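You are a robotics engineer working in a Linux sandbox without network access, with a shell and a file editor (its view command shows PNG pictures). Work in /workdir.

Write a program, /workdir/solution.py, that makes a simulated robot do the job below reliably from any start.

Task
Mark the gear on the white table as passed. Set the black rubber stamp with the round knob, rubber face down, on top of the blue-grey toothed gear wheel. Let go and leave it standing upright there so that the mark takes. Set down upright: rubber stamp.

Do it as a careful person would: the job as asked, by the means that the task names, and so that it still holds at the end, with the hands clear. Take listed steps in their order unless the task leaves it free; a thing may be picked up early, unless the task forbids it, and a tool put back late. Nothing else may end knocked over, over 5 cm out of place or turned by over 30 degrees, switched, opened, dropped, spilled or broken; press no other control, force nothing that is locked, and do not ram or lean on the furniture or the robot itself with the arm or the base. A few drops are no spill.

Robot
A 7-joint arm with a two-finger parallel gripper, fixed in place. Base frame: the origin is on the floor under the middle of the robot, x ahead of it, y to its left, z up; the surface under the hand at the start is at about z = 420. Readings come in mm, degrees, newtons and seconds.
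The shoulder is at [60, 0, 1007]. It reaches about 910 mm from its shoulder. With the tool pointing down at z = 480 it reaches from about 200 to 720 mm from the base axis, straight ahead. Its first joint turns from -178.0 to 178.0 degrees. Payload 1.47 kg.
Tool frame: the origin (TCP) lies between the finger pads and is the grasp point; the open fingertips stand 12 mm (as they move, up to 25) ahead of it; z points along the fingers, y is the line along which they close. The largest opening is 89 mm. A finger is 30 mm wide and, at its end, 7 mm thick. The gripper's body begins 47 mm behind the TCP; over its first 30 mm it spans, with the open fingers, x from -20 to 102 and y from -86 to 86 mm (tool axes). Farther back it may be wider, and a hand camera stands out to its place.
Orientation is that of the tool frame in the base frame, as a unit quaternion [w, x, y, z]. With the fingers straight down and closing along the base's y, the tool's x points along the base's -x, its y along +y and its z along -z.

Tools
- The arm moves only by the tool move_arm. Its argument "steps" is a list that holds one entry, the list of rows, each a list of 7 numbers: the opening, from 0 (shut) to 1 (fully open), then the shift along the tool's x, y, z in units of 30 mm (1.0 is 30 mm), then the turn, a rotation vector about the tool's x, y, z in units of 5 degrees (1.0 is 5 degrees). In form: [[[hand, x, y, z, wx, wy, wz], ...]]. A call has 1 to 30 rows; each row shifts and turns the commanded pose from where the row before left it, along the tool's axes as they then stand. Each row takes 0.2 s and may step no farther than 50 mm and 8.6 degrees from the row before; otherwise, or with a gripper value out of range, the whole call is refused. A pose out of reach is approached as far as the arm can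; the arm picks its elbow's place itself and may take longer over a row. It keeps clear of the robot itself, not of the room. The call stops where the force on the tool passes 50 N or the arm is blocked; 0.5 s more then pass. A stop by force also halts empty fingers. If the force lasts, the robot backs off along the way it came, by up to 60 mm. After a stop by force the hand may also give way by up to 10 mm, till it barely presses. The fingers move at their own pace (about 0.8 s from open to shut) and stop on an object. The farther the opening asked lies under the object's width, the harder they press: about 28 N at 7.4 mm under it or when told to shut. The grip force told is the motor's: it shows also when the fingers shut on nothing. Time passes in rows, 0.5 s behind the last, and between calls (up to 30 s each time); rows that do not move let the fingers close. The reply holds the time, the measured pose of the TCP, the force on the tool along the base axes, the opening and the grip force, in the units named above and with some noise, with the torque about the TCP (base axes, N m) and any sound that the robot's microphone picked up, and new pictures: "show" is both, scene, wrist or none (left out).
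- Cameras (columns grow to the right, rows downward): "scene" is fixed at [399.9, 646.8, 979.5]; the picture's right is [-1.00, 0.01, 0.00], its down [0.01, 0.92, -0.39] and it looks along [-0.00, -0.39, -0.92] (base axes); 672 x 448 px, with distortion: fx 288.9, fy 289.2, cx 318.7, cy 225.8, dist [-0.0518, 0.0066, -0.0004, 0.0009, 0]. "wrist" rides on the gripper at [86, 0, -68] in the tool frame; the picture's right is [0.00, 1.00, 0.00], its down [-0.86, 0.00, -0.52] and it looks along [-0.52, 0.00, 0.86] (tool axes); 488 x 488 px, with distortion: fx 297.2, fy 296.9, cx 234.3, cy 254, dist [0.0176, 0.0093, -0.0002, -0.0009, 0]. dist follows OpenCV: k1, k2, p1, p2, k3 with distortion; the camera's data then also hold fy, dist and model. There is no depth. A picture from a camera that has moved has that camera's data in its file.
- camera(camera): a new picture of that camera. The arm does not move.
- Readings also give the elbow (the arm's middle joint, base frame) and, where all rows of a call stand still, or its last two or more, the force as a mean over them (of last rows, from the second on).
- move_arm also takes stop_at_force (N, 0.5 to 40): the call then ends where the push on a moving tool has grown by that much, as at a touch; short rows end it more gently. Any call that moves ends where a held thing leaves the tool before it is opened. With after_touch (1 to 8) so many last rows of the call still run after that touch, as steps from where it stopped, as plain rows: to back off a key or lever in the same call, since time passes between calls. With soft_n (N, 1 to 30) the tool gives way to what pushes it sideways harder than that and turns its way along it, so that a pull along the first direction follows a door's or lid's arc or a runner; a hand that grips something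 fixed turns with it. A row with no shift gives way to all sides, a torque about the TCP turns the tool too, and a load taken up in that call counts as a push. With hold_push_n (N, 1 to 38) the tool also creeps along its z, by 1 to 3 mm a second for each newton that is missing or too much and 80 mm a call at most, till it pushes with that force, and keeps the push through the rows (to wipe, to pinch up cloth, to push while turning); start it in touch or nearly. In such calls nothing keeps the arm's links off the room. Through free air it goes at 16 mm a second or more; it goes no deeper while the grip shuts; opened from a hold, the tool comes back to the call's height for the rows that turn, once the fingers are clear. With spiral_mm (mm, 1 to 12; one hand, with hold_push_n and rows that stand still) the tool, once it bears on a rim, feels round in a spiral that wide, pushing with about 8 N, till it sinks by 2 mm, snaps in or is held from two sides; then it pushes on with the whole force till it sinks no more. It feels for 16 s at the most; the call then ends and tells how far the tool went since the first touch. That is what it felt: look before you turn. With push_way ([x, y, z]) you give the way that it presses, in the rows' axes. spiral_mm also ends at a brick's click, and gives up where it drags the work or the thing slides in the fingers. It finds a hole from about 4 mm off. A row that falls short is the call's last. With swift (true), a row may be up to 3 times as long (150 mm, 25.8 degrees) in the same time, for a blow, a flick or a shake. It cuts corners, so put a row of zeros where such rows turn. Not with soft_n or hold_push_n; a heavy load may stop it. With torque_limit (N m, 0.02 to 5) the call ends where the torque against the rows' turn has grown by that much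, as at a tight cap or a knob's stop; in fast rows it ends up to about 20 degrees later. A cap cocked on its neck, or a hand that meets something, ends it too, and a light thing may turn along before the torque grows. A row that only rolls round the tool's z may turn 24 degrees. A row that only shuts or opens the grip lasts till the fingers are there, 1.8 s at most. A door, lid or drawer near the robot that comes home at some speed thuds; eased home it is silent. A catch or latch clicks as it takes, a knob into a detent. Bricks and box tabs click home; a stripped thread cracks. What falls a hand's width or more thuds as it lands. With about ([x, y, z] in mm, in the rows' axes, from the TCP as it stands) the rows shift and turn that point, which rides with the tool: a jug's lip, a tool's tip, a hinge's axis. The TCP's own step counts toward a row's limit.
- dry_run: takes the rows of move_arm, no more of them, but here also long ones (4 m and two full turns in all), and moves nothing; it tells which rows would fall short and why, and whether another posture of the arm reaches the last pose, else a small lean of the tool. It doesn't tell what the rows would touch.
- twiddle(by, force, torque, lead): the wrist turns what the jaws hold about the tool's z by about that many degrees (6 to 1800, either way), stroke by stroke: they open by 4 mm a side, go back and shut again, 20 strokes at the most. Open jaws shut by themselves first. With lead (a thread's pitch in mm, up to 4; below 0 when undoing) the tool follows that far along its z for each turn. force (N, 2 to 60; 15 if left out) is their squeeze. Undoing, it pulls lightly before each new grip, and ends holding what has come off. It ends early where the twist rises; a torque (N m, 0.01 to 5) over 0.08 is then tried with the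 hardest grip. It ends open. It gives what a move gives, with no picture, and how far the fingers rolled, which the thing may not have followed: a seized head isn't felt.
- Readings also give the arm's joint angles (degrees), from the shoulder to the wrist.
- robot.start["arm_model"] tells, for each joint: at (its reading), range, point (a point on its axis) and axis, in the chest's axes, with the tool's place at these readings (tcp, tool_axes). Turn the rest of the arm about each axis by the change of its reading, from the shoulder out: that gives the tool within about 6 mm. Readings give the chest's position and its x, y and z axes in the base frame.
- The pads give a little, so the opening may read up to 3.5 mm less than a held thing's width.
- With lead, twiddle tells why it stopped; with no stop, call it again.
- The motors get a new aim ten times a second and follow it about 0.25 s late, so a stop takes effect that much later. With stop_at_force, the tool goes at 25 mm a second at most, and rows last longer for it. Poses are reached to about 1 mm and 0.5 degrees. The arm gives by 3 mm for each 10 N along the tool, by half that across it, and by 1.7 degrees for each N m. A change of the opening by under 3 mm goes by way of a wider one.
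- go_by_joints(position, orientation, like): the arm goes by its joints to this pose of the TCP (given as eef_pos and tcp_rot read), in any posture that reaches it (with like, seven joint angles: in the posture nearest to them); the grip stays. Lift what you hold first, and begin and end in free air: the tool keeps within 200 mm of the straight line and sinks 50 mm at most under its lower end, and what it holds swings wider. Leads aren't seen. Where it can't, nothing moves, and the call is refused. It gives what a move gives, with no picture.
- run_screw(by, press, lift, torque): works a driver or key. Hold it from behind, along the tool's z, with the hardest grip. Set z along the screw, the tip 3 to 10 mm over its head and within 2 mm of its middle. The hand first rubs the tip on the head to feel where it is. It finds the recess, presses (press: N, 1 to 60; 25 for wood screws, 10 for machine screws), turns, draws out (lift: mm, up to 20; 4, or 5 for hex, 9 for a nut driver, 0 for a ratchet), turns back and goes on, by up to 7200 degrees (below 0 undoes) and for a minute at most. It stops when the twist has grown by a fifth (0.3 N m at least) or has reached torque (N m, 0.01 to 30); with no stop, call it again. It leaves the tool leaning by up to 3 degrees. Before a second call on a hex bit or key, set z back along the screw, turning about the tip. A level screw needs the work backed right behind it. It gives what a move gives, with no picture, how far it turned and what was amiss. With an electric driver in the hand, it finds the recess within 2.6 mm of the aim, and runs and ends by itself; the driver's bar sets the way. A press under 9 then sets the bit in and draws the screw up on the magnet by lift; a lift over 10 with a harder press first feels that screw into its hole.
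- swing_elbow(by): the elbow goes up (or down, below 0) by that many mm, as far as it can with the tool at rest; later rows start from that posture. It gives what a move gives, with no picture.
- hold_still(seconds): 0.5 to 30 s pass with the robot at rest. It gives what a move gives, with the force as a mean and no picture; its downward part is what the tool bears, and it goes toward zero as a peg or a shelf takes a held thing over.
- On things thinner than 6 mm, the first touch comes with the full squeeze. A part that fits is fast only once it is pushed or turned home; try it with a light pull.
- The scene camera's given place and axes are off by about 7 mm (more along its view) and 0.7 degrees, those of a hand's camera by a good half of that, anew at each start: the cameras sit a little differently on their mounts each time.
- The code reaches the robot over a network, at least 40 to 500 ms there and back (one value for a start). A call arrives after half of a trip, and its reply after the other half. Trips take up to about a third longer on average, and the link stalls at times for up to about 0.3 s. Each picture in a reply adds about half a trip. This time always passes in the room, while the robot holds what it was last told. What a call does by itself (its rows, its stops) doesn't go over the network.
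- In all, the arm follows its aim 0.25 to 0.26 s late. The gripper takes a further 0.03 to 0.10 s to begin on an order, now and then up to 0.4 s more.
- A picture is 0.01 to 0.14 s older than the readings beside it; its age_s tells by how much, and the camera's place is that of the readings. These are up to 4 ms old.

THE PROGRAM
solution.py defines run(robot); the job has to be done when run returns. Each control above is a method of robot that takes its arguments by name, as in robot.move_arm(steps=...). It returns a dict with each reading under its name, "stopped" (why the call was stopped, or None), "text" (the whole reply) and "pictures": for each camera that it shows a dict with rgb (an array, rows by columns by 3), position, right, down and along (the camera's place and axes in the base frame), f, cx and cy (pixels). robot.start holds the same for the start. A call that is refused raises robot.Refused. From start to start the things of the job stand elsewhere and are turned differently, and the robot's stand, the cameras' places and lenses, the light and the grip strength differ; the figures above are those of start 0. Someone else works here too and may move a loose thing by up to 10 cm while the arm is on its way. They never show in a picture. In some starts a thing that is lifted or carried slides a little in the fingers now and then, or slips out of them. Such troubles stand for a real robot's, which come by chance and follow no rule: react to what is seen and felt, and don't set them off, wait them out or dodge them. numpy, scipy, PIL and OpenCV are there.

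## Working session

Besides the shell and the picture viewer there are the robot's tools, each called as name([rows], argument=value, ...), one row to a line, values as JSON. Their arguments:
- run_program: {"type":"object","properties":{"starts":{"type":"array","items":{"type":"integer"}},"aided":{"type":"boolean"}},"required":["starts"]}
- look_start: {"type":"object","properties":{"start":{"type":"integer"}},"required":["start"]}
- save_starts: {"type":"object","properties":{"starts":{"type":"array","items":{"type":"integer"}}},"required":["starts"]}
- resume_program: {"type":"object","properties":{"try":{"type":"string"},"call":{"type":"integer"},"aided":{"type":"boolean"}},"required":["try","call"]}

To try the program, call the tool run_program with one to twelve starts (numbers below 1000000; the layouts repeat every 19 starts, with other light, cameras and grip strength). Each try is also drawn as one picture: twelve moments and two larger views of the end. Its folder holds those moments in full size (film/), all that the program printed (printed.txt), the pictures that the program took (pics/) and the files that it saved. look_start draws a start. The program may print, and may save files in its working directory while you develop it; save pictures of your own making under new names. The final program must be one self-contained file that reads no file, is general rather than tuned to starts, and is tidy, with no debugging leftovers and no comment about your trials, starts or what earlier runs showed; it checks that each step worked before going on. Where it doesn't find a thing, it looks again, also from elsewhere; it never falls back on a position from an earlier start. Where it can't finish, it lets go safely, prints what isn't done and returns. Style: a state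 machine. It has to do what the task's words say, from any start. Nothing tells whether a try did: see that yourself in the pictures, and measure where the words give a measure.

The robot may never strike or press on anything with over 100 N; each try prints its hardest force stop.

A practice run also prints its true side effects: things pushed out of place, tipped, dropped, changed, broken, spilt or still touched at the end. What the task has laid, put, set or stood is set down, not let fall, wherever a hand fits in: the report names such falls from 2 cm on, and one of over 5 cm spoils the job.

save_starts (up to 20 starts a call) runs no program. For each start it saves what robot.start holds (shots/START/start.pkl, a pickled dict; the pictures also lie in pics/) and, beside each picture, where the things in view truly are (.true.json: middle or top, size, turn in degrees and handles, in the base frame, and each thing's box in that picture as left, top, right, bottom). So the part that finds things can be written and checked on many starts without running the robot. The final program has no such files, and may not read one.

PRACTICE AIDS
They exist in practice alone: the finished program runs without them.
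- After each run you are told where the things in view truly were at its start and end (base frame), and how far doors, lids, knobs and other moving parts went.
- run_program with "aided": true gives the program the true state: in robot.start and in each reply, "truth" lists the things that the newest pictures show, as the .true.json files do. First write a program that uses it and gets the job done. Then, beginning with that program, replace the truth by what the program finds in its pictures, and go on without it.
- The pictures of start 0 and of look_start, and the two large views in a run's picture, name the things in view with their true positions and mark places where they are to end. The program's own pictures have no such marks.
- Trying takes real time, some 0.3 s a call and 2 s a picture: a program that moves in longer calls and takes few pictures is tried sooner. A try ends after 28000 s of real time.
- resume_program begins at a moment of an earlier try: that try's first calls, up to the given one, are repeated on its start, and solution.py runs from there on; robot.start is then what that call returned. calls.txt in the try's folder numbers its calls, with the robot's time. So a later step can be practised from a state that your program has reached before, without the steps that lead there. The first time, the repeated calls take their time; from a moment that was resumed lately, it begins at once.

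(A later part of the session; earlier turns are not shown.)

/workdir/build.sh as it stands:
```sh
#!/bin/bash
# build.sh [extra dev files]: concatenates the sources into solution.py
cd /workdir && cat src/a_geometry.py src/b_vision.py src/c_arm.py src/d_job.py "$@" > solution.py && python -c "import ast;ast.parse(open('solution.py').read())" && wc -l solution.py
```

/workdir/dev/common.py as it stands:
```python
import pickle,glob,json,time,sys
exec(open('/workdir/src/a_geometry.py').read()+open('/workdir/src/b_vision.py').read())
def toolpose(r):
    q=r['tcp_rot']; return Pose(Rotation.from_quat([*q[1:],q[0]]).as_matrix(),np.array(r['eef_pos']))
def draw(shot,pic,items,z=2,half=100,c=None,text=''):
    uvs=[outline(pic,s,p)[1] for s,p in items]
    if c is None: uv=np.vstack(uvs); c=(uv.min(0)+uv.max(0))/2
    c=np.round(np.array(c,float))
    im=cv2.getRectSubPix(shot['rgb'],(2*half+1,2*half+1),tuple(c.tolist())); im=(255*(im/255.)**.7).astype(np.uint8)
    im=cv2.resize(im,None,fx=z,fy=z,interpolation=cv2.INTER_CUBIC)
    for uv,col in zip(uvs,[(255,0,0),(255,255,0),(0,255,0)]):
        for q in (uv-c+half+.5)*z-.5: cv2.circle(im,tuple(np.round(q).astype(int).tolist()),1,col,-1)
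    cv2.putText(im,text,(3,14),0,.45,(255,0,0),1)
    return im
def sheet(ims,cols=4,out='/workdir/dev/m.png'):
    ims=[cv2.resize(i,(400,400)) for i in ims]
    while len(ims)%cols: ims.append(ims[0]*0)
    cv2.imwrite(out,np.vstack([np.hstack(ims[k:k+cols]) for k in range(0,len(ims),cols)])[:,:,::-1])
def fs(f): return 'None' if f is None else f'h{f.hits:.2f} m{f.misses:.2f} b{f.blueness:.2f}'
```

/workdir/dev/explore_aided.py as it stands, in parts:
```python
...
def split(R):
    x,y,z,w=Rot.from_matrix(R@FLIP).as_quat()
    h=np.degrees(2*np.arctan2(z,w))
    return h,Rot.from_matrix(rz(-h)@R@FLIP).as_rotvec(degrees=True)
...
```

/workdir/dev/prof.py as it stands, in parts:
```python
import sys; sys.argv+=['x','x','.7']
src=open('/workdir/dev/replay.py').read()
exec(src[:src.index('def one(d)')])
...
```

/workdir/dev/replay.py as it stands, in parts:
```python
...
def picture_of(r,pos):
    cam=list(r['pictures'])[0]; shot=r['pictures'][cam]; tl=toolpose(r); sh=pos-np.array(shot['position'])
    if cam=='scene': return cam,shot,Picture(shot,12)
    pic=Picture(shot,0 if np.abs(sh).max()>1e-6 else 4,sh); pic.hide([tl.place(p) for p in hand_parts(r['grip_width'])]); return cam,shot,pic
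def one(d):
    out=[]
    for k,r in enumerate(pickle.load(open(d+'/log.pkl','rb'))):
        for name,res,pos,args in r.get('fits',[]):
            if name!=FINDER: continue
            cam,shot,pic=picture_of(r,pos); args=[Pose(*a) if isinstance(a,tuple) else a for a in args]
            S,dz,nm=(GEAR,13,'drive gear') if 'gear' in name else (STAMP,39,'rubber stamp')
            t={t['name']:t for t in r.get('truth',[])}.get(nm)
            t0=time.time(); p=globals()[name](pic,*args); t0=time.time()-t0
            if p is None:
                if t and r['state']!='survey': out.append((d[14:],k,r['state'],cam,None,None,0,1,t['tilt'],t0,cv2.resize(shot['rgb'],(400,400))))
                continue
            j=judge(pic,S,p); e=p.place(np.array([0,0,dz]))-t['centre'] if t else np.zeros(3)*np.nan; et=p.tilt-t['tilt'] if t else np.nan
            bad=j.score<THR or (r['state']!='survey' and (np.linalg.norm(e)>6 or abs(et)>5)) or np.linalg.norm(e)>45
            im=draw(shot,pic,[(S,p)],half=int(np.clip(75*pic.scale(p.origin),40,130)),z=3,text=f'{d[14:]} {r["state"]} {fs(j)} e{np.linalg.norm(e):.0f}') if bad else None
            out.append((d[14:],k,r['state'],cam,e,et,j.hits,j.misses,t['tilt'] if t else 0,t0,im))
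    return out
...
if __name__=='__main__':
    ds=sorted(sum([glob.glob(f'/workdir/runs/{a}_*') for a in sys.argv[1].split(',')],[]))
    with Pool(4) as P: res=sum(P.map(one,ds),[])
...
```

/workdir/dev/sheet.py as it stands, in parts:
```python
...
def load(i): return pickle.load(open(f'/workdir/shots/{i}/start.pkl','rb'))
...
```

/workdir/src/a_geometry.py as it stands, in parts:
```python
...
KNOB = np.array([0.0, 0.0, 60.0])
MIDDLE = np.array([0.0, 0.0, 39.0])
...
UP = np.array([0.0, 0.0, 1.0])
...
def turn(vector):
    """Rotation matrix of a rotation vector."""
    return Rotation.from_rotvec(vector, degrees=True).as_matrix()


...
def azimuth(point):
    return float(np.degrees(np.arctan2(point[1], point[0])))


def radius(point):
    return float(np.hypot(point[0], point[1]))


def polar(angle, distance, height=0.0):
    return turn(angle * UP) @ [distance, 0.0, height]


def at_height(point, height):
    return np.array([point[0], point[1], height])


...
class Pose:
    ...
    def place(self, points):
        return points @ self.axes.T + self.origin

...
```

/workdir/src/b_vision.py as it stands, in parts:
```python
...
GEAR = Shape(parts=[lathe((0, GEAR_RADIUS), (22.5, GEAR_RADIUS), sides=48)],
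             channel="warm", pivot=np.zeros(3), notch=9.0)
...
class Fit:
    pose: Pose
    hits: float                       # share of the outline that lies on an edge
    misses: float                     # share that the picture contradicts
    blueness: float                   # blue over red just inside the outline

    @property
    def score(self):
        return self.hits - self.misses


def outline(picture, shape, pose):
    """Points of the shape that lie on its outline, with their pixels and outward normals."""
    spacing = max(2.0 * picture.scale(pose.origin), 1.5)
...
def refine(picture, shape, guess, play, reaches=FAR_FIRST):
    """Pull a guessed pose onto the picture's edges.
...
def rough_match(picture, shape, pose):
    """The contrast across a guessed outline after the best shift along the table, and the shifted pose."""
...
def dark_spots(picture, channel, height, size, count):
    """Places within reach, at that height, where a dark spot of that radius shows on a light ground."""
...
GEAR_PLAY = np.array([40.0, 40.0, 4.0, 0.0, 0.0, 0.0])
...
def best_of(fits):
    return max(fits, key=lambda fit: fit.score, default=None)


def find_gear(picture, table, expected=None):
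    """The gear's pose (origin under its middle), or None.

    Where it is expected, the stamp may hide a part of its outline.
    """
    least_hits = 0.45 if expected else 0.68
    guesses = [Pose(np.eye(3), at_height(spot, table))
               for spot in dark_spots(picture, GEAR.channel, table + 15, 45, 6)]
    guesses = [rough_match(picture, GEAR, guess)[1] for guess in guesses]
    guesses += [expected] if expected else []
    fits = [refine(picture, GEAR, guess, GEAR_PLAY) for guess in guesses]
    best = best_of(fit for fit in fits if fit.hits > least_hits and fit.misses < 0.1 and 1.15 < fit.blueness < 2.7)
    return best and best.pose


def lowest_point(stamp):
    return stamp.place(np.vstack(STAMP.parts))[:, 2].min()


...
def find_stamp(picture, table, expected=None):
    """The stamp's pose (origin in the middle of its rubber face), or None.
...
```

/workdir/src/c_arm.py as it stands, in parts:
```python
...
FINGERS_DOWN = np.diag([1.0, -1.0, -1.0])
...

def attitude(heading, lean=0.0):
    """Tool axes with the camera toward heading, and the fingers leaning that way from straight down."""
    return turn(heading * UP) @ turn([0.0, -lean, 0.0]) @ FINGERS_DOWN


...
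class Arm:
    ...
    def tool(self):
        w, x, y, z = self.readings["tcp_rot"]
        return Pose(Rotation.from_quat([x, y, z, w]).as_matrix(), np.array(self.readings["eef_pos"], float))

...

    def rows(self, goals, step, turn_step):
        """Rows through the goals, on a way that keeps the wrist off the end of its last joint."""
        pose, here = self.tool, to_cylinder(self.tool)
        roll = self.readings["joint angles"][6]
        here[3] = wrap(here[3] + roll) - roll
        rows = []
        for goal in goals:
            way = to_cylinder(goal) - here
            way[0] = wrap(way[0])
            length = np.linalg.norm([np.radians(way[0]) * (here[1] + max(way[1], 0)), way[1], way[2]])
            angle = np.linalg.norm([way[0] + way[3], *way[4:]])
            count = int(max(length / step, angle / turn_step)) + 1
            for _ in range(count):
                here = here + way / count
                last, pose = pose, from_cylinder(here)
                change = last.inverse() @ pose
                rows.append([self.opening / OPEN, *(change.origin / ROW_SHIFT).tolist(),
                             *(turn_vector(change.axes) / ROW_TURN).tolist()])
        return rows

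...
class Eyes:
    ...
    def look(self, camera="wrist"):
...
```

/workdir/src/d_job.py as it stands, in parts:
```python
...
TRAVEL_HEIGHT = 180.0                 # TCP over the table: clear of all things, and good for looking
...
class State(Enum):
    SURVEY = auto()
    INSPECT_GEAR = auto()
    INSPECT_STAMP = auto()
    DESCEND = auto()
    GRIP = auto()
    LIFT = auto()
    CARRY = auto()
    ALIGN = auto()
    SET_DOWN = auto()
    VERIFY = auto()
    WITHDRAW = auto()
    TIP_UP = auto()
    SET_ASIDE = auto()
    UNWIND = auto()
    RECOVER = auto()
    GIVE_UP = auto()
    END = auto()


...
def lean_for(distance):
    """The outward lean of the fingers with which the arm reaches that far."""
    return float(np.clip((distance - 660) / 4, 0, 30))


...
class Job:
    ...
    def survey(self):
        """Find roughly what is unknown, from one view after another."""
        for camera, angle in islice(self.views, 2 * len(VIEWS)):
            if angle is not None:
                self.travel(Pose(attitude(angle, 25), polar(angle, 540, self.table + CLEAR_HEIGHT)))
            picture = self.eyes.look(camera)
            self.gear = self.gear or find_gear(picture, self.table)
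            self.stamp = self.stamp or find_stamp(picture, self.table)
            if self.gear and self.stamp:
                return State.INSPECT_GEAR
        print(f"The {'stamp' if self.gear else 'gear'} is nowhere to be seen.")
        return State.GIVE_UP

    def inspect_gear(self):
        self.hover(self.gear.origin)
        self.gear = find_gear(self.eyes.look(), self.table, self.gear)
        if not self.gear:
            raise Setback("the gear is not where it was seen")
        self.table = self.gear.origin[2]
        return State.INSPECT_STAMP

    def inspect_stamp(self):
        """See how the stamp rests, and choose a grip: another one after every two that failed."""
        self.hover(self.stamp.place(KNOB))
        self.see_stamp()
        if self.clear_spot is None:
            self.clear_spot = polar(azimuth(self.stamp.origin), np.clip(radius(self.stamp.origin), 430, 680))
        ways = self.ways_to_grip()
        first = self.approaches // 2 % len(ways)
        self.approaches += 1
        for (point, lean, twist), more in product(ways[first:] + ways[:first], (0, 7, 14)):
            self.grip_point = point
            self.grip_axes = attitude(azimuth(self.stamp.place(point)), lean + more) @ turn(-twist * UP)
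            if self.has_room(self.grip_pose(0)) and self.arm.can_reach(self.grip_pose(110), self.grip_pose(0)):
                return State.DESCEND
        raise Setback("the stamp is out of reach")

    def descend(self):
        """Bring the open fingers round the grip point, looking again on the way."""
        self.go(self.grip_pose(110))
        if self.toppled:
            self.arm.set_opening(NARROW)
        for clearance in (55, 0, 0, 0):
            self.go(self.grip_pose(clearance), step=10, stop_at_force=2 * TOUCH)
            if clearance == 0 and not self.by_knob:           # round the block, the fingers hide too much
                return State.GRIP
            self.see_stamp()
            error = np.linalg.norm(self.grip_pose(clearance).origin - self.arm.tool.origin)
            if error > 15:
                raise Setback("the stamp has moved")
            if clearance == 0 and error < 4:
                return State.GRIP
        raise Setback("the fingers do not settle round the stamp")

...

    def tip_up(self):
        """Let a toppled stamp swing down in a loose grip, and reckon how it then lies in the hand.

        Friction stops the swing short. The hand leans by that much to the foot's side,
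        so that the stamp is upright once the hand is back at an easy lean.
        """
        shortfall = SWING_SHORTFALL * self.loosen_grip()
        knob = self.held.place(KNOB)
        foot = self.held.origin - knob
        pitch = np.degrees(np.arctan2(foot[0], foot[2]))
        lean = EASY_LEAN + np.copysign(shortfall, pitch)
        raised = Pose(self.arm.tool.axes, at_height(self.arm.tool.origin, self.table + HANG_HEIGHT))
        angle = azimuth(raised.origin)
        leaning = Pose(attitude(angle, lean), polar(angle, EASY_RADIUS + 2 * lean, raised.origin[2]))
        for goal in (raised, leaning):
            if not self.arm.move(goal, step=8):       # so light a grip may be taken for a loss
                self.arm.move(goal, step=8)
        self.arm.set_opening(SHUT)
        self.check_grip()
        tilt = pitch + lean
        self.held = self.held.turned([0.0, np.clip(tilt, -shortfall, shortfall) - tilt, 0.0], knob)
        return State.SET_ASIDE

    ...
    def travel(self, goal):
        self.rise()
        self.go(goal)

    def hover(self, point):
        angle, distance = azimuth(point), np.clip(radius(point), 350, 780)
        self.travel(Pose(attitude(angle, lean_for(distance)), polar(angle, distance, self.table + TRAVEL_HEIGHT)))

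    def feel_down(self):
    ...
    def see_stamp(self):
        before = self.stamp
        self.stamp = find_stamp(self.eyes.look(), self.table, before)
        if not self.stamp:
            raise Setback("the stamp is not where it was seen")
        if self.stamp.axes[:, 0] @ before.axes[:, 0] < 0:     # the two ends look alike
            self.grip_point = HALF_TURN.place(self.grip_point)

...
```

View /workdir/runs/034_start1046/film.png

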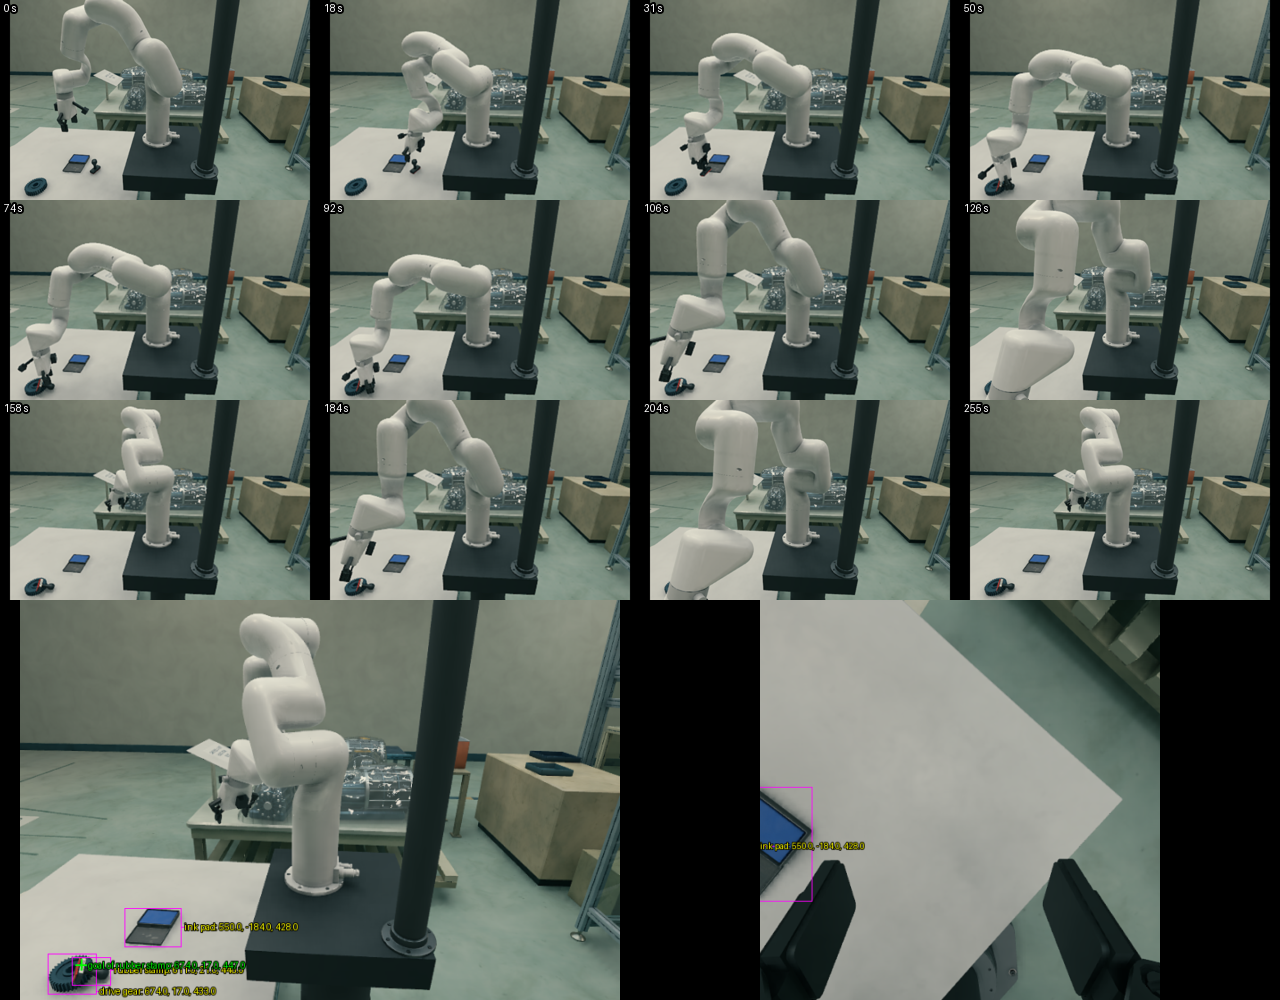

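```bash
cd /workdir && sed -n 455,640p runs/034_start1028/trace.txt | cut -c1-175 | sed 's/F \[[^]]*\] q \[[^]]*\]//' | head -120; grep -c GRIP runs/034_start1028/trace.txt
```

```text
   562.5 6 n [189 502 541] w 88.6 0.0  ('S', [209.0, 501.0, 448.0], -96.0, 120) ('G', [148.0, 514.0, 433.0])   
   563.4 1 w [188 502 541] w 88.6 0.1  ('S', [209.0, 501.0, 448.0], -96.0, 120) ('G', [148.0, 514.0, 433.0])   
       find_stamp [209.9 502.  448.9] yaw 79 tilt 125.0 h0.74 m0.06 b1.28 5.6s 
!! Setback('the stamp has moved')
RECOVER
   570.2 2 n [188 502 541] w 88.6 0.1  ('S', [209.0, 501.0, 448.0], -96.0, 120) ('G', [148.0, 514.0, 433.0])   
   571.4 3 n [188 502 541] w 88.6 0.1  ('S', [209.0, 501.0, 448.0], -96.0, 120) ('G', [148.0, 514.0, 433.0])   
   572.7 3 n [188 502 599] w 88.6 0.0  ('S', [209.0, 501.0, 448.0], -96.0, 120) ('G', [148.0, 514.0, 433.0])   
   574.0 3 n [188 502 600] w 88.6 0.0  ('S', [209.0, 501.0, 448.0], -96.0, 120) ('G', [148.0, 514.0, 433.0])   
INSPECT_STAMP
   575.0 2 n [227 499 601] w 88.6 0.0  ('S', [209.0, 501.0, 448.0], -96.0, 120) ('G', [148.0, 514.0, 433.0])   
   575.9 1 w [228 498 600] w 88.6 0.0  ('S', [209.0, 501.0, 448.0], -96.0, 120) ('G', [148.0, 514.0, 433.0])   
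       find_stamp [210.1 501.8 447.9] yaw 82 tilt 125.0 h0.74 m0.04 b1.27 5.6s 
   dry: short
   dry: short
   dry: short
   dry: short
DESCEND
   583.7 3 n [187 532 592] w 88.6 0.1  ('S', [209.0, 501.0, 448.0], -96.0, 120) ('G', [148.0, 514.0, 433.0])   
   585.4 3 n [187 532 592] w 52.0 0.1  ('S', [209.0, 501.0, 448.0], -96.0, 120) ('G', [148.0, 514.0, 433.0])   
   588.2 6 n [190 532 536] w 52.0 0.1  ('S', [209.0, 501.0, 448.0], -96.0, 120) ('G', [148.0, 514.0, 433.0])   
   589.1 1 w [189 532 536] w 52.0 0.2  ('S', [209.0, 501.0, 448.0], -96.0, 120) ('G', [148.0, 514.0, 433.0])   
       find_stamp [208.9 501.4 447.6] yaw 84 tilt 119.8 h0.68 m0.07 b1.28 5.8s 
   598.0 6 n [184 531 479] w 52.0 0.1  ('S', [209.0, 501.0, 448.0], -96.0, 120) ('G', [148.0, 514.0, 433.0])   
GRIP
   599.9 3 n [184 532 479] w 17.7 28.1  ('S', [210.0, 498.0, 462.0], -98.0, 88) ('G', [148.0, 514.0, 433.0])   
LIFT
   601.3 4 n [185 533 523] w 17.7 28.0  ('S', [211.0, 500.0, 506.0], -98.0, 89) ('G', [148.0, 514.0, 433.0])   
SET_ASIDE
   dry: short
   606.0 17 n [407 396 523] w 17.7 27.7  ('S', [416.0, 354.0, 506.0], -124.0, 88) ('G', [148.0, 514.0, 433.0])   
   612.7 30 n [408 399 464] w 17.7 27.6  ('S', [417.0, 357.0, 447.0], -124.0, 88) ('G', [148.0, 514.0, 433.0])   
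   614.8 10 n [408 398 453] w 17.7 27.6  ('S', [417.0, 356.0, 436.0], -124.0, 88) ('G', [148.0, 514.0, 433.0]) stopped in row
   615.9 5 n [409 398 453] w 17.7 28.1  ('S', [418.0, 356.0, 436.0], -124.0, 88) ('G', [148.0, 514.0, 433.0]) stopped in row
   617.6 3 n [409 398 453] w 51.8 0.1  ('S', [418.0, 356.0, 436.0], -124.0, 89) ('G', [148.0, 514.0, 433.0])   
   619.8 8 n [409 396 599] w 51.8 0.1  ('S', [418.0, 356.0, 436.0], -124.0, 89) ('G', [148.0, 514.0, 433.0])   
   621.5 3 n [408 396 598] w 88.7 0.0  ('S', [418.0, 356.0, 436.0], -124.0, 89) ('G', [148.0, 514.0, 433.0])   
INSPECT_GEAR
   624.0 9 n [147 513 602] w 88.7 0.0  ('S', [418.0, 356.0, 436.0], -124.0, 89) ('G', [148.0, 514.0, 433.0])   
   624.8 1 w [147 514 602] w 88.7 0.0  ('S', [418.0, 356.0, 436.0], -124.0, 89) ('G', [148.0, 514.0, 433.0])   
       find_gear [147.6 514.  432.7] yaw 0 tilt 0.0 h1.00 m0.00 b1.59 0.1s 
INSPECT_STAMP
   627.6 10 n [434 353 600] w 88.7 0.1  ('S', [418.0, 356.0, 436.0], -124.0, 89) ('G', [148.0, 514.0, 433.0])   
   628.5 1 w [434 352 600] w 88.7 0.1  ('S', [418.0, 356.0, 436.0], -124.0, 89) ('G', [148.0, 514.0, 433.0])   
       find_stamp [419.3 356.3 435.3] yaw -124 tilt 87.1 h0.97 m0.01 b1.25 1.2s 
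   dry: short
   dry: short
   dry: short
DESCEND
   631.8 3 n [377 348 556] w 88.7 0.0  ('S', [418.0, 356.0, 436.0], -124.0, 89) ('G', [148.0, 514.0, 433.0])   
   633.5 3 n [376 348 556] w 52.2 0.0  ('S', [418.0, 356.0, 436.0], -124.0, 89) ('G', [148.0, 514.0, 433.0])   
   636.3 6 n [376 352 502] w 52.2 0.0  ('S', [418.0, 356.0, 436.0], -124.0, 89) ('G', [148.0, 514.0, 433.0])   
   637.2 1 w [376 352 502] w 52.2 0.2  ('S', [418.0, 356.0, 436.0], -124.0, 89) ('G', [148.0, 514.0, 433.0])   
       find_stamp [417.9 357.2 438.7] yaw 55 tilt 96.8 h0.86 m0.08 b1.27 5.9s 
   645.6 5 n [377 352 455] w 52.2 0.0  ('S', [418.0, 356.0, 436.0], -124.0, 89) ('G', [148.0, 514.0, 433.0])   
GRIP
   647.5 3 n [377 352 455] w 17.0 27.8  ('S', [417.0, 357.0, 436.0], -124.0, 89) ('G', [148.0, 514.0, 433.0])   
LIFT
   649.0 4 n [376 352 498] w 17.0 28.2  ('S', [417.0, 357.0, 479.0], -124.0, 89) ('G', [148.0, 514.0, 433.0])   
SET_ASIDE
   651.2 7 n [465 298 499] w 17.0 28.3  ('S', [505.0, 296.0, 479.0], -134.0, 89) ('G', [148.0, 514.0, 433.0])   
   656.5 29 n [464 297 456] w 17.0 28.0  ('S', [504.0, 295.0, 436.0], -134.0, 89) ('G', [148.0, 514.0, 433.0])  SHORT 
!! Setback('the stamp does not touch down')
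RECOVER
   657.5 2 n [464 297 456] w 17.0 28.2  ('S', [504.0, 295.0, 436.0], -134.0, 89) ('G', [148.0, 514.0, 433.0])   
LIFT
   659.0 4 n [464 297 500] w 17.0 27.9  ('S', [504.0, 295.0, 480.0], -134.0, 89) ('G', [148.0, 514.0, 433.0])   
SET_ASIDE
   660.0 1 n [464 297 499] w 17.0 28.1  ('S', [505.0, 295.0, 479.0], -134.0, 89) ('G', [148.0, 514.0, 433.0])   
   665.5 29 n [464 297 456] w 17.0 27.6  ('S', [504.0, 295.0, 436.0], -134.0, 89) ('G', [148.0, 514.0, 433.0]) stopped in ro
   666.5 7 n [464 297 455] w 17.0 28.0  ('S', [505.0, 295.0, 436.0], -134.0, 89) ('G', [148.0, 514.0, 433.0]) stopped in row
   668.2 3 n [463 298 455] w 51.8 0.0  ('S', [504.0, 295.0, 436.0], -134.0, 89) ('G', [148.0, 514.0, 433.0])   
   670.4 8 n [465 296 599] w 51.8 0.1  ('S', [504.0, 295.0, 436.0], -134.0, 89) ('G', [148.0, 514.0, 433.0])   
   672.1 3 n [465 297 599] w 88.7 0.0  ('S', [504.0, 295.0, 436.0], -134.0, 89) ('G', [148.0, 514.0, 433.0])   
INSPECT_GEAR
   675.2 12 n [147 512 600] w 88.7 0.1  ('S', [504.0, 295.0, 436.0], -134.0, 89) ('G', [148.0, 514.0, 433.0])   
   676.0 1 w [146 513 601] w 88.7 0.0  ('S', [504.0, 295.0, 436.0], -134.0, 89) ('G', [148.0, 514.0, 433.0])   
       find_gear [147.6 513.6 432.7] yaw 0 tilt 0.0 h1.00 m0.00 b1.58 0.1s 
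INSPECT_STAMP
   679.7 14 n [520 283 598] w 88.7 0.1  ('S', [504.0, 295.0, 436.0], -134.0, 89) ('G', [148.0, 514.0, 433.0])   
   680.5 1 w [520 281 598] w 88.7 0.2  ('S', [504.0, 295.0, 436.0], -134.0, 89) ('G', [148.0, 514.0, 433.0])   
       find_stamp [506.  294.7 435.2] yaw -134 tilt 86.3 h0.99 m0.01 b1.26 1.2s 
   dry: short
   dry: short
   dry: short
   dry: short
DESCEND
   683.9 3 n [464 296 559] w 88.7 0.0  ('S', [504.0, 295.0, 436.0], -134.0, 89) ('G', [148.0, 514.0, 433.0])   
   685.5 3 n [464 296 559] w 52.0 0.0  ('S', [504.0, 295.0, 436.0], -134.0, 89) ('G', [148.0, 514.0, 433.0])   
   688.4 6 n [465 295 503] w 52.0 0.1  ('S', [504.0, 295.0, 436.0], -134.0, 89) ('G', [148.0, 514.0, 433.0])   
   689.3 1 w [465 295 503] w 52.0 0.0  ('S', [504.0, 295.0, 436.0], -134.0, 89) ('G', [148.0, 514.0, 433.0])   
       find_stamp [505.2 295.9 438.6] yaw 45 tilt 97.2 h0.86 m0.08 b1.23 5.5s 
   697.3 5 n [463 299 457] w 52.0 0.1  ('S', [504.0, 295.0, 436.0], -134.0, 89) ('G', [148.0, 514.0, 433.0])   
GRIP
   699.0 3 n [463 299 457] w 16.9 27.6  ('S', [504.0, 296.0, 436.0], -134.0, 89) ('G', [148.0, 514.0, 433.0])   
LIFT
   700.5 4 n [462 299 502] w 16.9 27.4  ('S', [502.0, 296.0, 480.0], -134.0, 89) ('G', [148.0, 514.0, 433.0])   
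SET_ASIDE
   701.5 1 n [466 298 502] w 16.9 27.7  ('S', [506.0, 295.0, 480.0], -134.0, 89) ('G', [148.0, 514.0, 433.0])   
   706.9 29 n [466 300 457] w 16.9 27.5  ('S', [506.0, 297.0, 436.0], -134.0, 89) ('G', [148.0, 514.0, 433.0]) stopped in r
   708.1 7 n [465 300 457] w 16.9 28.1  ('S', [505.0, 297.0, 436.0], -134.0, 89) ('G', [148.0, 514.0, 433.0]) stopped in row
   709.8 3 n [466 299 457] w 51.9 0.1  ('S', [506.0, 297.0, 436.0], -134.0, 89) ('G', [148.0, 514.0, 433.0])   
   712.1 8 n [465 300 602] w 51.9 0.0  ('S', [506.0, 297.0, 436.0], -134.0, 89) ('G', [148.0, 514.0, 433.0])   
   713.7 3 n [466 300 602] w 88.8 0.0  ('S', [506.0, 297.0, 436.0], -134.0, 89) ('G', [148.0, 514.0, 433.0])   
INSPECT_GEAR
   716.8 12 n [149 514 600] w 88.8 0.0  ('S', [506.0, 297.0, 436.0], -134.0, 89) ('G', [148.0, 514.0, 433.0])   
   717.6 1 w [148 515 600] w 88.8 0.0  ('S', [506.0, 297.0, 436.0], -134.0, 89) ('G', [148.0, 514.0, 433.0])   
       find_gear [147.6 513.8 432.5] yaw -0 tilt 0.0 h1.00 m0.00 b1.60 0.1s 
INSPECT_STAMP
   721.4 14 n [522 282 597] w 88.8 0.0  ('S', [506.0, 297.0, 436.0], -134.0, 89) ('G', [148.0, 514.0, 433.0])   
   722.3 1 w [522 282 597] w 88.8 0.1  ('S', [506.0, 297.0, 436.0], -134.0, 89) ('G', [148.0, 514.0, 433.0])   
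       find_stamp [507.3 296.3 435.9] yaw -134 tilt 86.5 h0.99 m0.00 b1.26 1.1s 
   dry: short
   dry: short
   dry: short
   dry: short
DESCEND
   725.5 3 n [464 298 560] w 88.8 0.0  ('S', [506.0, 297.0, 436.0], -134.0, 89) ('G', [148.0, 514.0, 433.0])   
   727.2 3 n [464 298 559] w 51.9 0.1  ('S', [506.0, 297.0, 436.0], -134.0, 89) ('G', [148.0, 514.0, 433.0])   
   730.4 6 n [465 299 504] w 51.9 0.1  ('S', [506.0, 297.0, 436.0], -134.0, 89) ('G', [148.0, 514.0, 433.0])   
33
```

```bash
cd /workdir && sed -n '2,3p;11,13p;27,36p;455,457p;464,476p;492,506p;560,575p' runs/034_start1028/trace.txt | cut -c1-175 | sed "s/F \[[^]]*\]//; s/('G'.*//"; python - <<'EOF'
import pickle
L=pickle.load(open('/workdir/runs/034_start1028/log.pkl','rb'))
for j in L[0]['arm_model']['joints'] if 'joints' in L[0]['arm_model'] else [L[0]['arm_model']]: print(j if not isinstance(j,dict) else {k:j[k] for k in j if k in('range','at')})
EOF
grep -n "dry_run" runs/034_start1028/calls.txt | head -3
```

```text
   0.8 1 w [371  37 640] w 88.7 0.1  q [ -32   35   23  146  -85   13 -108] ('S', [506.0, 295.0, 459.0], 74.0, 0) 
       find_gear None 0.1s
INSPECT_STAMP
   16.9 13 n [501 292 600] w 88.7 0.1  q [  7  58  25 104 -48  29  35] ('S', [506.0, 295.0, 459.0], 74.0, 0) 
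   17.8 1 w [501 292 600] w 88.7 0.1  q [  7  58  25 104 -48  29  35] ('S', [506.0, 295.0, 459.0], 74.0, 0) 
   31.3 1 n [484 281 530] w 30.6 27.6  q [ 12  66  18 101 -52  21  40] ('S', [484.0, 281.0, 507.0], 74.0, 1) 
   33.5 6 n [483 283 531] w 30.6 28.6  q [ 75  93 -39 116  -6 -57  61] ('S', [496.0, 291.0, 513.0], 83.0, 42) 
   37.0 14 n [477 276 464] w 30.6 27.9  q [ 74 104 -36 104   2 -55  59] ('S', [496.0, 285.0, 459.0], 102.0, 77) 
   38.9 6 n [472 274 448] w 30.6 28.0  q [ 13  80  16  91 -60  19  44] ('S', [490.0, 282.0, 450.0], 120.0, 95) 
   40.8 6 n [470 275 498] w 30.6 28.3  q [ 10  72  19  99 -60  21  44] ('S', [488.0, 283.0, 500.0], 120.0, 95) 
DEV LAY at 0.12 [76. -9.  0.] side 1 twist -103
   45.4 19 n [225 504 510] w 30.6 28.4  q [ 35  81  38  91 -77  39 -54] ('S', [206.0, 510.0, 512.0], -101.0, 95) 
   48.3 15 n [223 504 473] w 30.6 28.2  q [ 37  86  36  85 -78  37 -55] ('S', [204.0, 510.0, 476.0], -99.0, 97) 
   49.9 3 n [224 505 473] w 52.2 0.1  q [ 37  86  36  85 -78  37 -55] ('S', [209.0, 501.0, 448.0], -96.0, 120) 
RECOVER
   562.5 6 n [189 502 541] w 88.6 0.0  q [  92   92  -46   54 -118  -54  157] ('S', [209.0, 501.0, 448.0], -96.0, 120) 
   563.4 1 w [188 502 541] w 88.6 0.1  q [  92   92  -46   54 -118  -54  157] ('S', [209.0, 501.0, 448.0], -96.0, 120) 
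       find_stamp [209.9 502.  448.9] yaw 79 tilt 125.0 h0.74 m0.06 b1.28 5.6s 
INSPECT_STAMP
   575.0 2 n [227 499 601] w 88.6 0.0  q [  91   85  -48   61 -118  -58  155] ('S', [209.0, 501.0, 448.0], -96.0, 120) 
   575.9 1 w [228 498 600] w 88.6 0.0  q [  91   85  -48   61 -118  -58  155] ('S', [209.0, 501.0, 448.0], -96.0, 120) 
       find_stamp [210.1 501.8 447.9] yaw 82 tilt 125.0 h0.74 m0.04 b1.27 5.6s 
   dry: short
   dry: short
   dry: short
   dry: short
DESCEND
   583.7 3 n [187 532 592] w 88.6 0.1  q [  96   81  -44   67 -118  -48  138] ('S', [209.0, 501.0, 448.0], -96.0, 120) 
   585.4 3 n [187 532 592] w 52.0 0.1  q [  96   81  -44   67 -118  -48  138] ('S', [209.0, 501.0, 448.0], -96.0, 120) 
   588.2 6 n [190 532 536] w 52.0 0.1  q [  93   91  -44   56 -116  -47  141] ('S', [209.0, 501.0, 448.0], -96.0, 120) 
   589.1 1 w [189 532 536] w 52.0 0.2  q [  93   91  -44   56 -116  -47  141] ('S', [209.0, 501.0, 448.0], -96.0, 120) 
INSPECT_GEAR
   624.0 9 n [147 513 602] w 88.7 0.0  q [ 107   91  -64   67 -100  -65  148] ('S', [418.0, 356.0, 436.0], -124.0, 89) 
   624.8 1 w [147 514 602] w 88.7 0.0  q [ 107   91  -64   67 -100  -65  148] ('S', [418.0, 356.0, 436.0], -124.0, 89) 
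       find_gear [147.6 514.  432.7] yaw 0 tilt 0.0 h1.00 m0.00 b1.59 0.1s 
INSPECT_STAMP
   627.6 10 n [434 353 600] w 88.7 0.1  q [ 72  93 -67  69 -95 -68 144] ('S', [418.0, 356.0, 436.0], -124.0, 89) 
   628.5 1 w [434 352 600] w 88.7 0.1  q [ 72  93 -67  69 -95 -68 144] ('S', [418.0, 356.0, 436.0], -124.0, 89) 
       find_stamp [419.3 356.3 435.3] yaw -124 tilt 87.1 h0.97 m0.01 b1.25 1.2s 
   dry: short
   dry: short
   dry: short
DESCEND
   631.8 3 n [377 348 556] w 88.7 0.0  q [ 82  94 -63  84 -89 -62 122] ('S', [418.0, 356.0, 436.0], -124.0, 89) 
   633.5 3 n [376 348 556] w 52.2 0.0  q [ 82  94 -63  84 -89 -62 122] ('S', [418.0, 356.0, 436.0], -124.0, 89) 
   636.3 6 n [376 352 502] w 52.2 0.0  q [ 78 100 -60  73 -88 -58 125] ('S', [418.0, 356.0, 436.0], -124.0, 89) 
   716.8 12 n [149 514 600] w 88.8 0.0  q [ 105   90  -61   64 -104  -64  150] ('S', [506.0, 297.0, 436.0], -134.0, 89) 
   717.6 1 w [148 515 600] w 88.8 0.0  q [ 105   90  -61   64 -104  -64  150] ('S', [506.0, 297.0, 436.0], -134.0, 89) 
       find_gear [147.6 513.8 432.5] yaw -0 tilt 0.0 h1.00 m0.00 b1.60 0.1s 
INSPECT_STAMP
   721.4 14 n [522 282 597] w 88.8 0.0  q [  51   96  -66   49 -102  -68  154] ('S', [506.0, 297.0, 436.0], -134.0, 89) 
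   722.3 1 w [522 282 597] w 88.8 0.1  q [  51   96  -66   49 -102  -68  154] ('S', [506.0, 297.0, 436.0], -134.0, 89) 
       find_stamp [507.3 296.3 435.9] yaw -134 tilt 86.5 h0.99 m0.00 b1.26 1.1s 
   dry: short
   dry: short
   dry: short
   dry: short
DESCEND
   725.5 3 n [464 298 560] w 88.8 0.0  q [ 69  89 -58  86 -87 -54 115] ('S', [506.0, 297.0, 436.0], -134.0, 89) 
   727.2 3 n [464 298 559] w 51.9 0.1  q [ 69  89 -58  86 -87 -54 115] ('S', [506.0, 297.0, 436.0], -134.0, 89) 
   730.4 6 n [465 299 504] w 51.9 0.1  q [ 66  96 -56  76 -85 -51 118] ('S', [506.0, 297.0, 436.0], -134.0, 89) 
   731.3 1 w [465 298 503] w 51.9 0.1  q [ 66  96 -56  76 -85 -51 118] ('S', [506.0, 297.0, 436.0], -134.0, 89) 
{'at': [-31.88, 35.14, 23.3, 145.87, -84.77, 13.21, -107.84], 'range': [[-175.0, 175.0], [-116.0, 118.0], [-175.0, 175.0], [-3.0, 181.0], [-175.0, 175.0], [-95.0, 178.0], [-175.0, 175.0]]}
7:7 18.1 s dry_run
15:15 30.3 s dry_run
17:17 31.5 s dry_run
```

```bash
cd /workdir && export OMP_NUM_THREADS=1 && cat > /tmp/t5.py <<'EOF'
import sys; sys.argv+=['x','x','1']
src=open('/workdir/dev/replay.py').read()
exec(src[:src.index('def one(d)')])
L=pickle.load(open('/workdir/runs/034_start1028/log.pkl','rb')); n=0
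for k,r in enumerate(L):
    for name,res,pos,args in r.get('fits',[]):
        if name=='find_gear' and res is None and r['state']=='inspect_gear' and n<4:
            n+=1
            cam,shot,pic=picture_of(r,pos); f=refine(pic,GEAR,Pose(*args[1]),GEAR_PLAY); print(k,fs(f),f.pose.origin.round(1))
# errors of toppled fits by clearance
st={}
for d in sorted(sum([glob.glob(f'/workdir/runs/{a}_*') for a in '028,033,034'.split(',')],[])):
    L=pickle.load(open(d+'/log.pkl','rb')); n=0
    for k,r in enumerate(L):
        for name,res,pos,args in r.get('fits',[]):
            t={t['name']:t for t in r.get('truth',[])}.get('rubber stamp')
            if name!='find_stamp' or r['state']!='descend' or not t or t['tilt']<20 or n>6: continue
            n+=1
            key='high' if r['eef_pos'][2]-t['centre'][2]>45 else 'low'
            st.setdefault(key,[]).append(np.nan if res is None else np.linalg.norm(Pose(*res).place(MIDDLE)-t['centre']))
for k,v in st.items(): print(k,len(v),'none',np.isnan(v).sum(),np.nanpercentile(v,[50,75,90,97]).round(1))
EOF
python /tmp/t5.py
```

```text
37 h0.80 m0.11 b1.53 [147.8 514.1 419.8]
54 h0.79 m0.13 b1.54 [147.6 513.8 419.6]
72 h0.80 m0.12 b1.54 [147.7 513.7 419.7]
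90 h0.79 m0.13 b1.54 [147.7 513.8 419.6]
high 58 none 2 [1.6 2.2 3.  6. ]
low 33 none 4 [ 1.5  1.7  5.2 10.5]
```

```bash
cd /workdir && python - <<'EOF'
p='src/b_vision.py'; s=open(p).read()
a=s.index('def find_gear'); b=s.index('def lowest_point')
s=s[:a]+'''def find_gear(picture, table, expected=None):
    """The gear's pose (origin under its middle), or None.

    Once it is expected, the stamp may hide a part of its outline.
    """
    def plausible(fit):
        return fit.score > (0.42 if expected else 0.65) and fit.misses < 0.2 and 1.15 < fit.blueness < 2.7

    guesses = [Pose(np.eye(3), at_height(spot, table))
               for spot in dark_spots(picture, GEAR.channel, table + 15, 45, 6)]
    guesses = [rough_match(picture, GEAR, guess)[1] for guess in guesses]
    guesses += [expected] if expected else []
    best = best_of(filter(plausible, (refine(picture, GEAR, guess, GEAR_PLAY) for guess in guesses)))
    return best and best.pose


'''+s[b:]
open(p,'w').write(s)

p='src/c_arm.py'; s=open(p).read()
old='''    def rows(self, goals'''
new='''    @property
    def cramped(self):
        """Whether the elbow and the wrist have wandered far out of line with the tool."""
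        joints = self.readings["joint angles"]
        return max(abs(joints[2]), abs(joints[4])) > 45

    def rows(self, goals'''
assert old in s; s=s.replace(old,new); open(p,'w').write(s)

p='src/d_job.py'; s=open(p).read()
def rep(old,new):
    global s
    assert s.count(old)==1,old; s=s.replace(old,new)
rep('''            if clearance == 0 and not self.by_knob:           # round the block, the fingers hide too much
''','''            if clearance == 0 and self.toppled:       # the fingers hide too much of it now
''')
rep('''        print(f"The {'stamp' if self.gear else 'gear'} is nowhere to be seen.")
        return State.GIVE_UP
''','''        print(f"The {'stamp' if self.gear else 'gear'} does not show in any wide view.")
        return State.SEARCH_AT_GEAR if self.gear else State.GIVE_UP
''')
rep('''    TIP_UP = auto()
''','''    SEARCH_AT_GEAR = auto()
    TIP_UP = auto()
''')
rep('''    def tip_up(self):
''','''    def search_at_gear(self):
        """A stamp that lies against the gear shows badly: look from close by, and from several sides."""
        for twist in (0, 40, 80, -40, -80):
            self.hover(self.gear.origin, twist)
            self.stamp = find_stamp(self.eyes.look(), self.table)
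            if self.stamp:
                return State.INSPECT_STAMP
        return State.GIVE_UP

    def tip_up(self):
''')
rep('''    def hover(self, point):
        angle, distance = azimuth(point), np.clip(radius(point), 350, 780)
        self.travel(Pose(attitude(angle, lean_for(distance)), polar(angle, distance, self.table + TRAVEL_HEIGHT)))
''','''    def hover(self, point, twist=0.0):
        angle, distance = azimuth(point), np.clip(radius(point), 350, 780)
        axes = attitude(angle, lean_for(distance), twist)
        self.travel(Pose(axes, polar(angle, distance, self.table + TRAVEL_HEIGHT)))
''')
rep('''attitude(azimuth(self.stamp.place(point)), lean + more) @ turn(-twist * UP)''','''attitude(azimuth(self.stamp.place(point)), lean + more, twist)''')
rep('''        self.hover(self.stamp.place(KNOB))
        self.see_stamp()
        if self.clear_spot is None:''','''        self.hover(self.stamp.place(KNOB))
        self.see_stamp()
        if self.toppled and self.arm.cramped:
            return State.UNWIND
        if self.clear_spot is None:''')
open(p,'w').write(s)
p='src/c_arm.py'; s=open(p).read()
rep('''def attitude(heading, lean=0.0):
    """Tool axes with the camera toward heading, and the fingers leaning that way from straight down."""
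    return turn(heading * UP) @ turn([0.0, -lean, 0.0]) @ FINGERS_DOWN
''','''def attitude(heading, lean=0.0, twist=0.0):
    """Tool axes with the fingers leaning toward heading from straight down, and the camera twisted off it."""
    return turn(heading * UP) @ turn([0.0, -lean, 0.0]) @ turn(twist * UP) @ FINGERS_DOWN
''')
open(p,'w').write(s)
EOF
python - <<'EOF'
import numpy as np
from scipy.spatial.transform import Rotation as R
t=lambda v:R.from_rotvec(v,degrees=True).as_matrix(); D=np.diag([1.,-1,-1]); U=np.array([0,0,1.])
print(np.abs(D@t(-30*U)-t(30*U)@D).max())
EOF
for d in runs/034_*; do grep -A1 "^INSPECT_STAMP" $d/trace.txt | grep -o "q \[[^]]*\]" | head -3 | tr '\n' ' '; echo; done
```

```text
0.0
q [-24  42   0 139  -9  -1   4] q [ -4  56   3 100  -6  24   5] q [-23  42   0 139  -9  -1   4] 
q [  7  58  25 104 -48  29  35] q [ 38  62  34 102 -59  35  43] q [ -9  72   6  78 -40   2  31] 
q [ 10  42   0 141  -2  -3   3] q [43 64  0 83  0 33  4] q [ 12  41   0 141   6  -2  -3] 
q [ 40  53  -2 106   4  21   1] q [54 61 -2 89  4 30  2] q [ 35  53   4 107  -9  20  10] 
q [ 47  56 -22 107  47  26 -29] q [ 45  74 -18  75  47  15 -28] q [ 43  75 -15  74  48  11 -30] 
q [ 25  53  -8 107  19  20 -12] q [75 71  4 71 -8 30 10] 
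q [-23  42   0 138  -8  -1   3] q [ -3  54   5 105  -9  22   7] 
q [ 43  54  -9 104  19  23 -10] q [ 82  47  -5 124  22  10 -10] q [ 73  47  -4 124  21  10 -10] 
q [60 70 -2 76  1 16  4] q [ 67  55   1 102  -1  23   7] 
q [ 60  53 -20 113  45  22 -28] q [ 47  73 -17  75  45  15 -26] q [ 55  53 -19 112  44  22 -28] 
q [ 41  42  -1 137  55   1 -41] q [ 54  53 -21 113  48  23 -30] q [ 53  70 -30  82  49  38 -25] 
q [ 14  42   1 140  20  -2 -14] q [48 67  0 80 -2 22  5] 
```

```bash
cd /workdir && export OMP_NUM_THREADS=1 && python - <<'EOF'
p='src/c_arm.py'; s=open(p).read()
old='''        """Whether the elbow and the wrist have wandered far out of line with the tool."""
        joints = self.readings["joint angles"]
        return max(abs(joints[2]), abs(joints[4])) > 45
'''
new='''        """Whether the elbow has wandered so far aside that the wrist has little room to twist."""
        return abs(self.readings["joint angles"][2]) > 35
'''
assert old in s; s=s.replace(old,new); open(p,'w').write(s)
EOF
./build.sh dev/wrap.py dev/scn_lay.py; timeout 550 python dev/t_scene.py
```

```text
1099 solution.py
('scene', 'drive gear') 59
[[ 1.1   3.3  12.7  27.36 43.54]
 [ 0.    0.    0.    0.    0.  ]
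 [ 0.75  1.    1.    1.    1.  ]
 [ 0.    0.    0.    0.    0.16]
 [ 1.3   1.46  1.69  1.92  2.32]]
('scene', 'rubber stamp') 59
[[ 2.28  3.3  11.71 19.95 32.05]
 [ 0.04  0.14  0.34  0.8   1.32]
 [ 0.84  0.95  1.    1.    1.  ]
 [ 0.    0.    0.    0.02  0.05]
 [ 1.14  1.23  1.33  1.43  1.55]]
('wrist', 'rubber stamp') 43
[[0.21 0.9  1.97 4.29 5.23]
 [0.08 0.19 0.5  0.85 1.3 ]
 [0.73 0.87 0.99 1.   1.  ]
 [0.   0.   0.   0.01 0.03]
 [1.21 1.26 1.37 1.44 1.56]]
('wrist', 'drive gear') 24
[[0.18 1.01 2.78 4.23 5.37]
 [0.   0.   0.   0.   0.  ]
 [0.71 0.84 1.   1.   1.  ]
 [0.   0.   0.   0.   0.  ]
 [1.47 1.5  1.65 1.89 2.01]]
```

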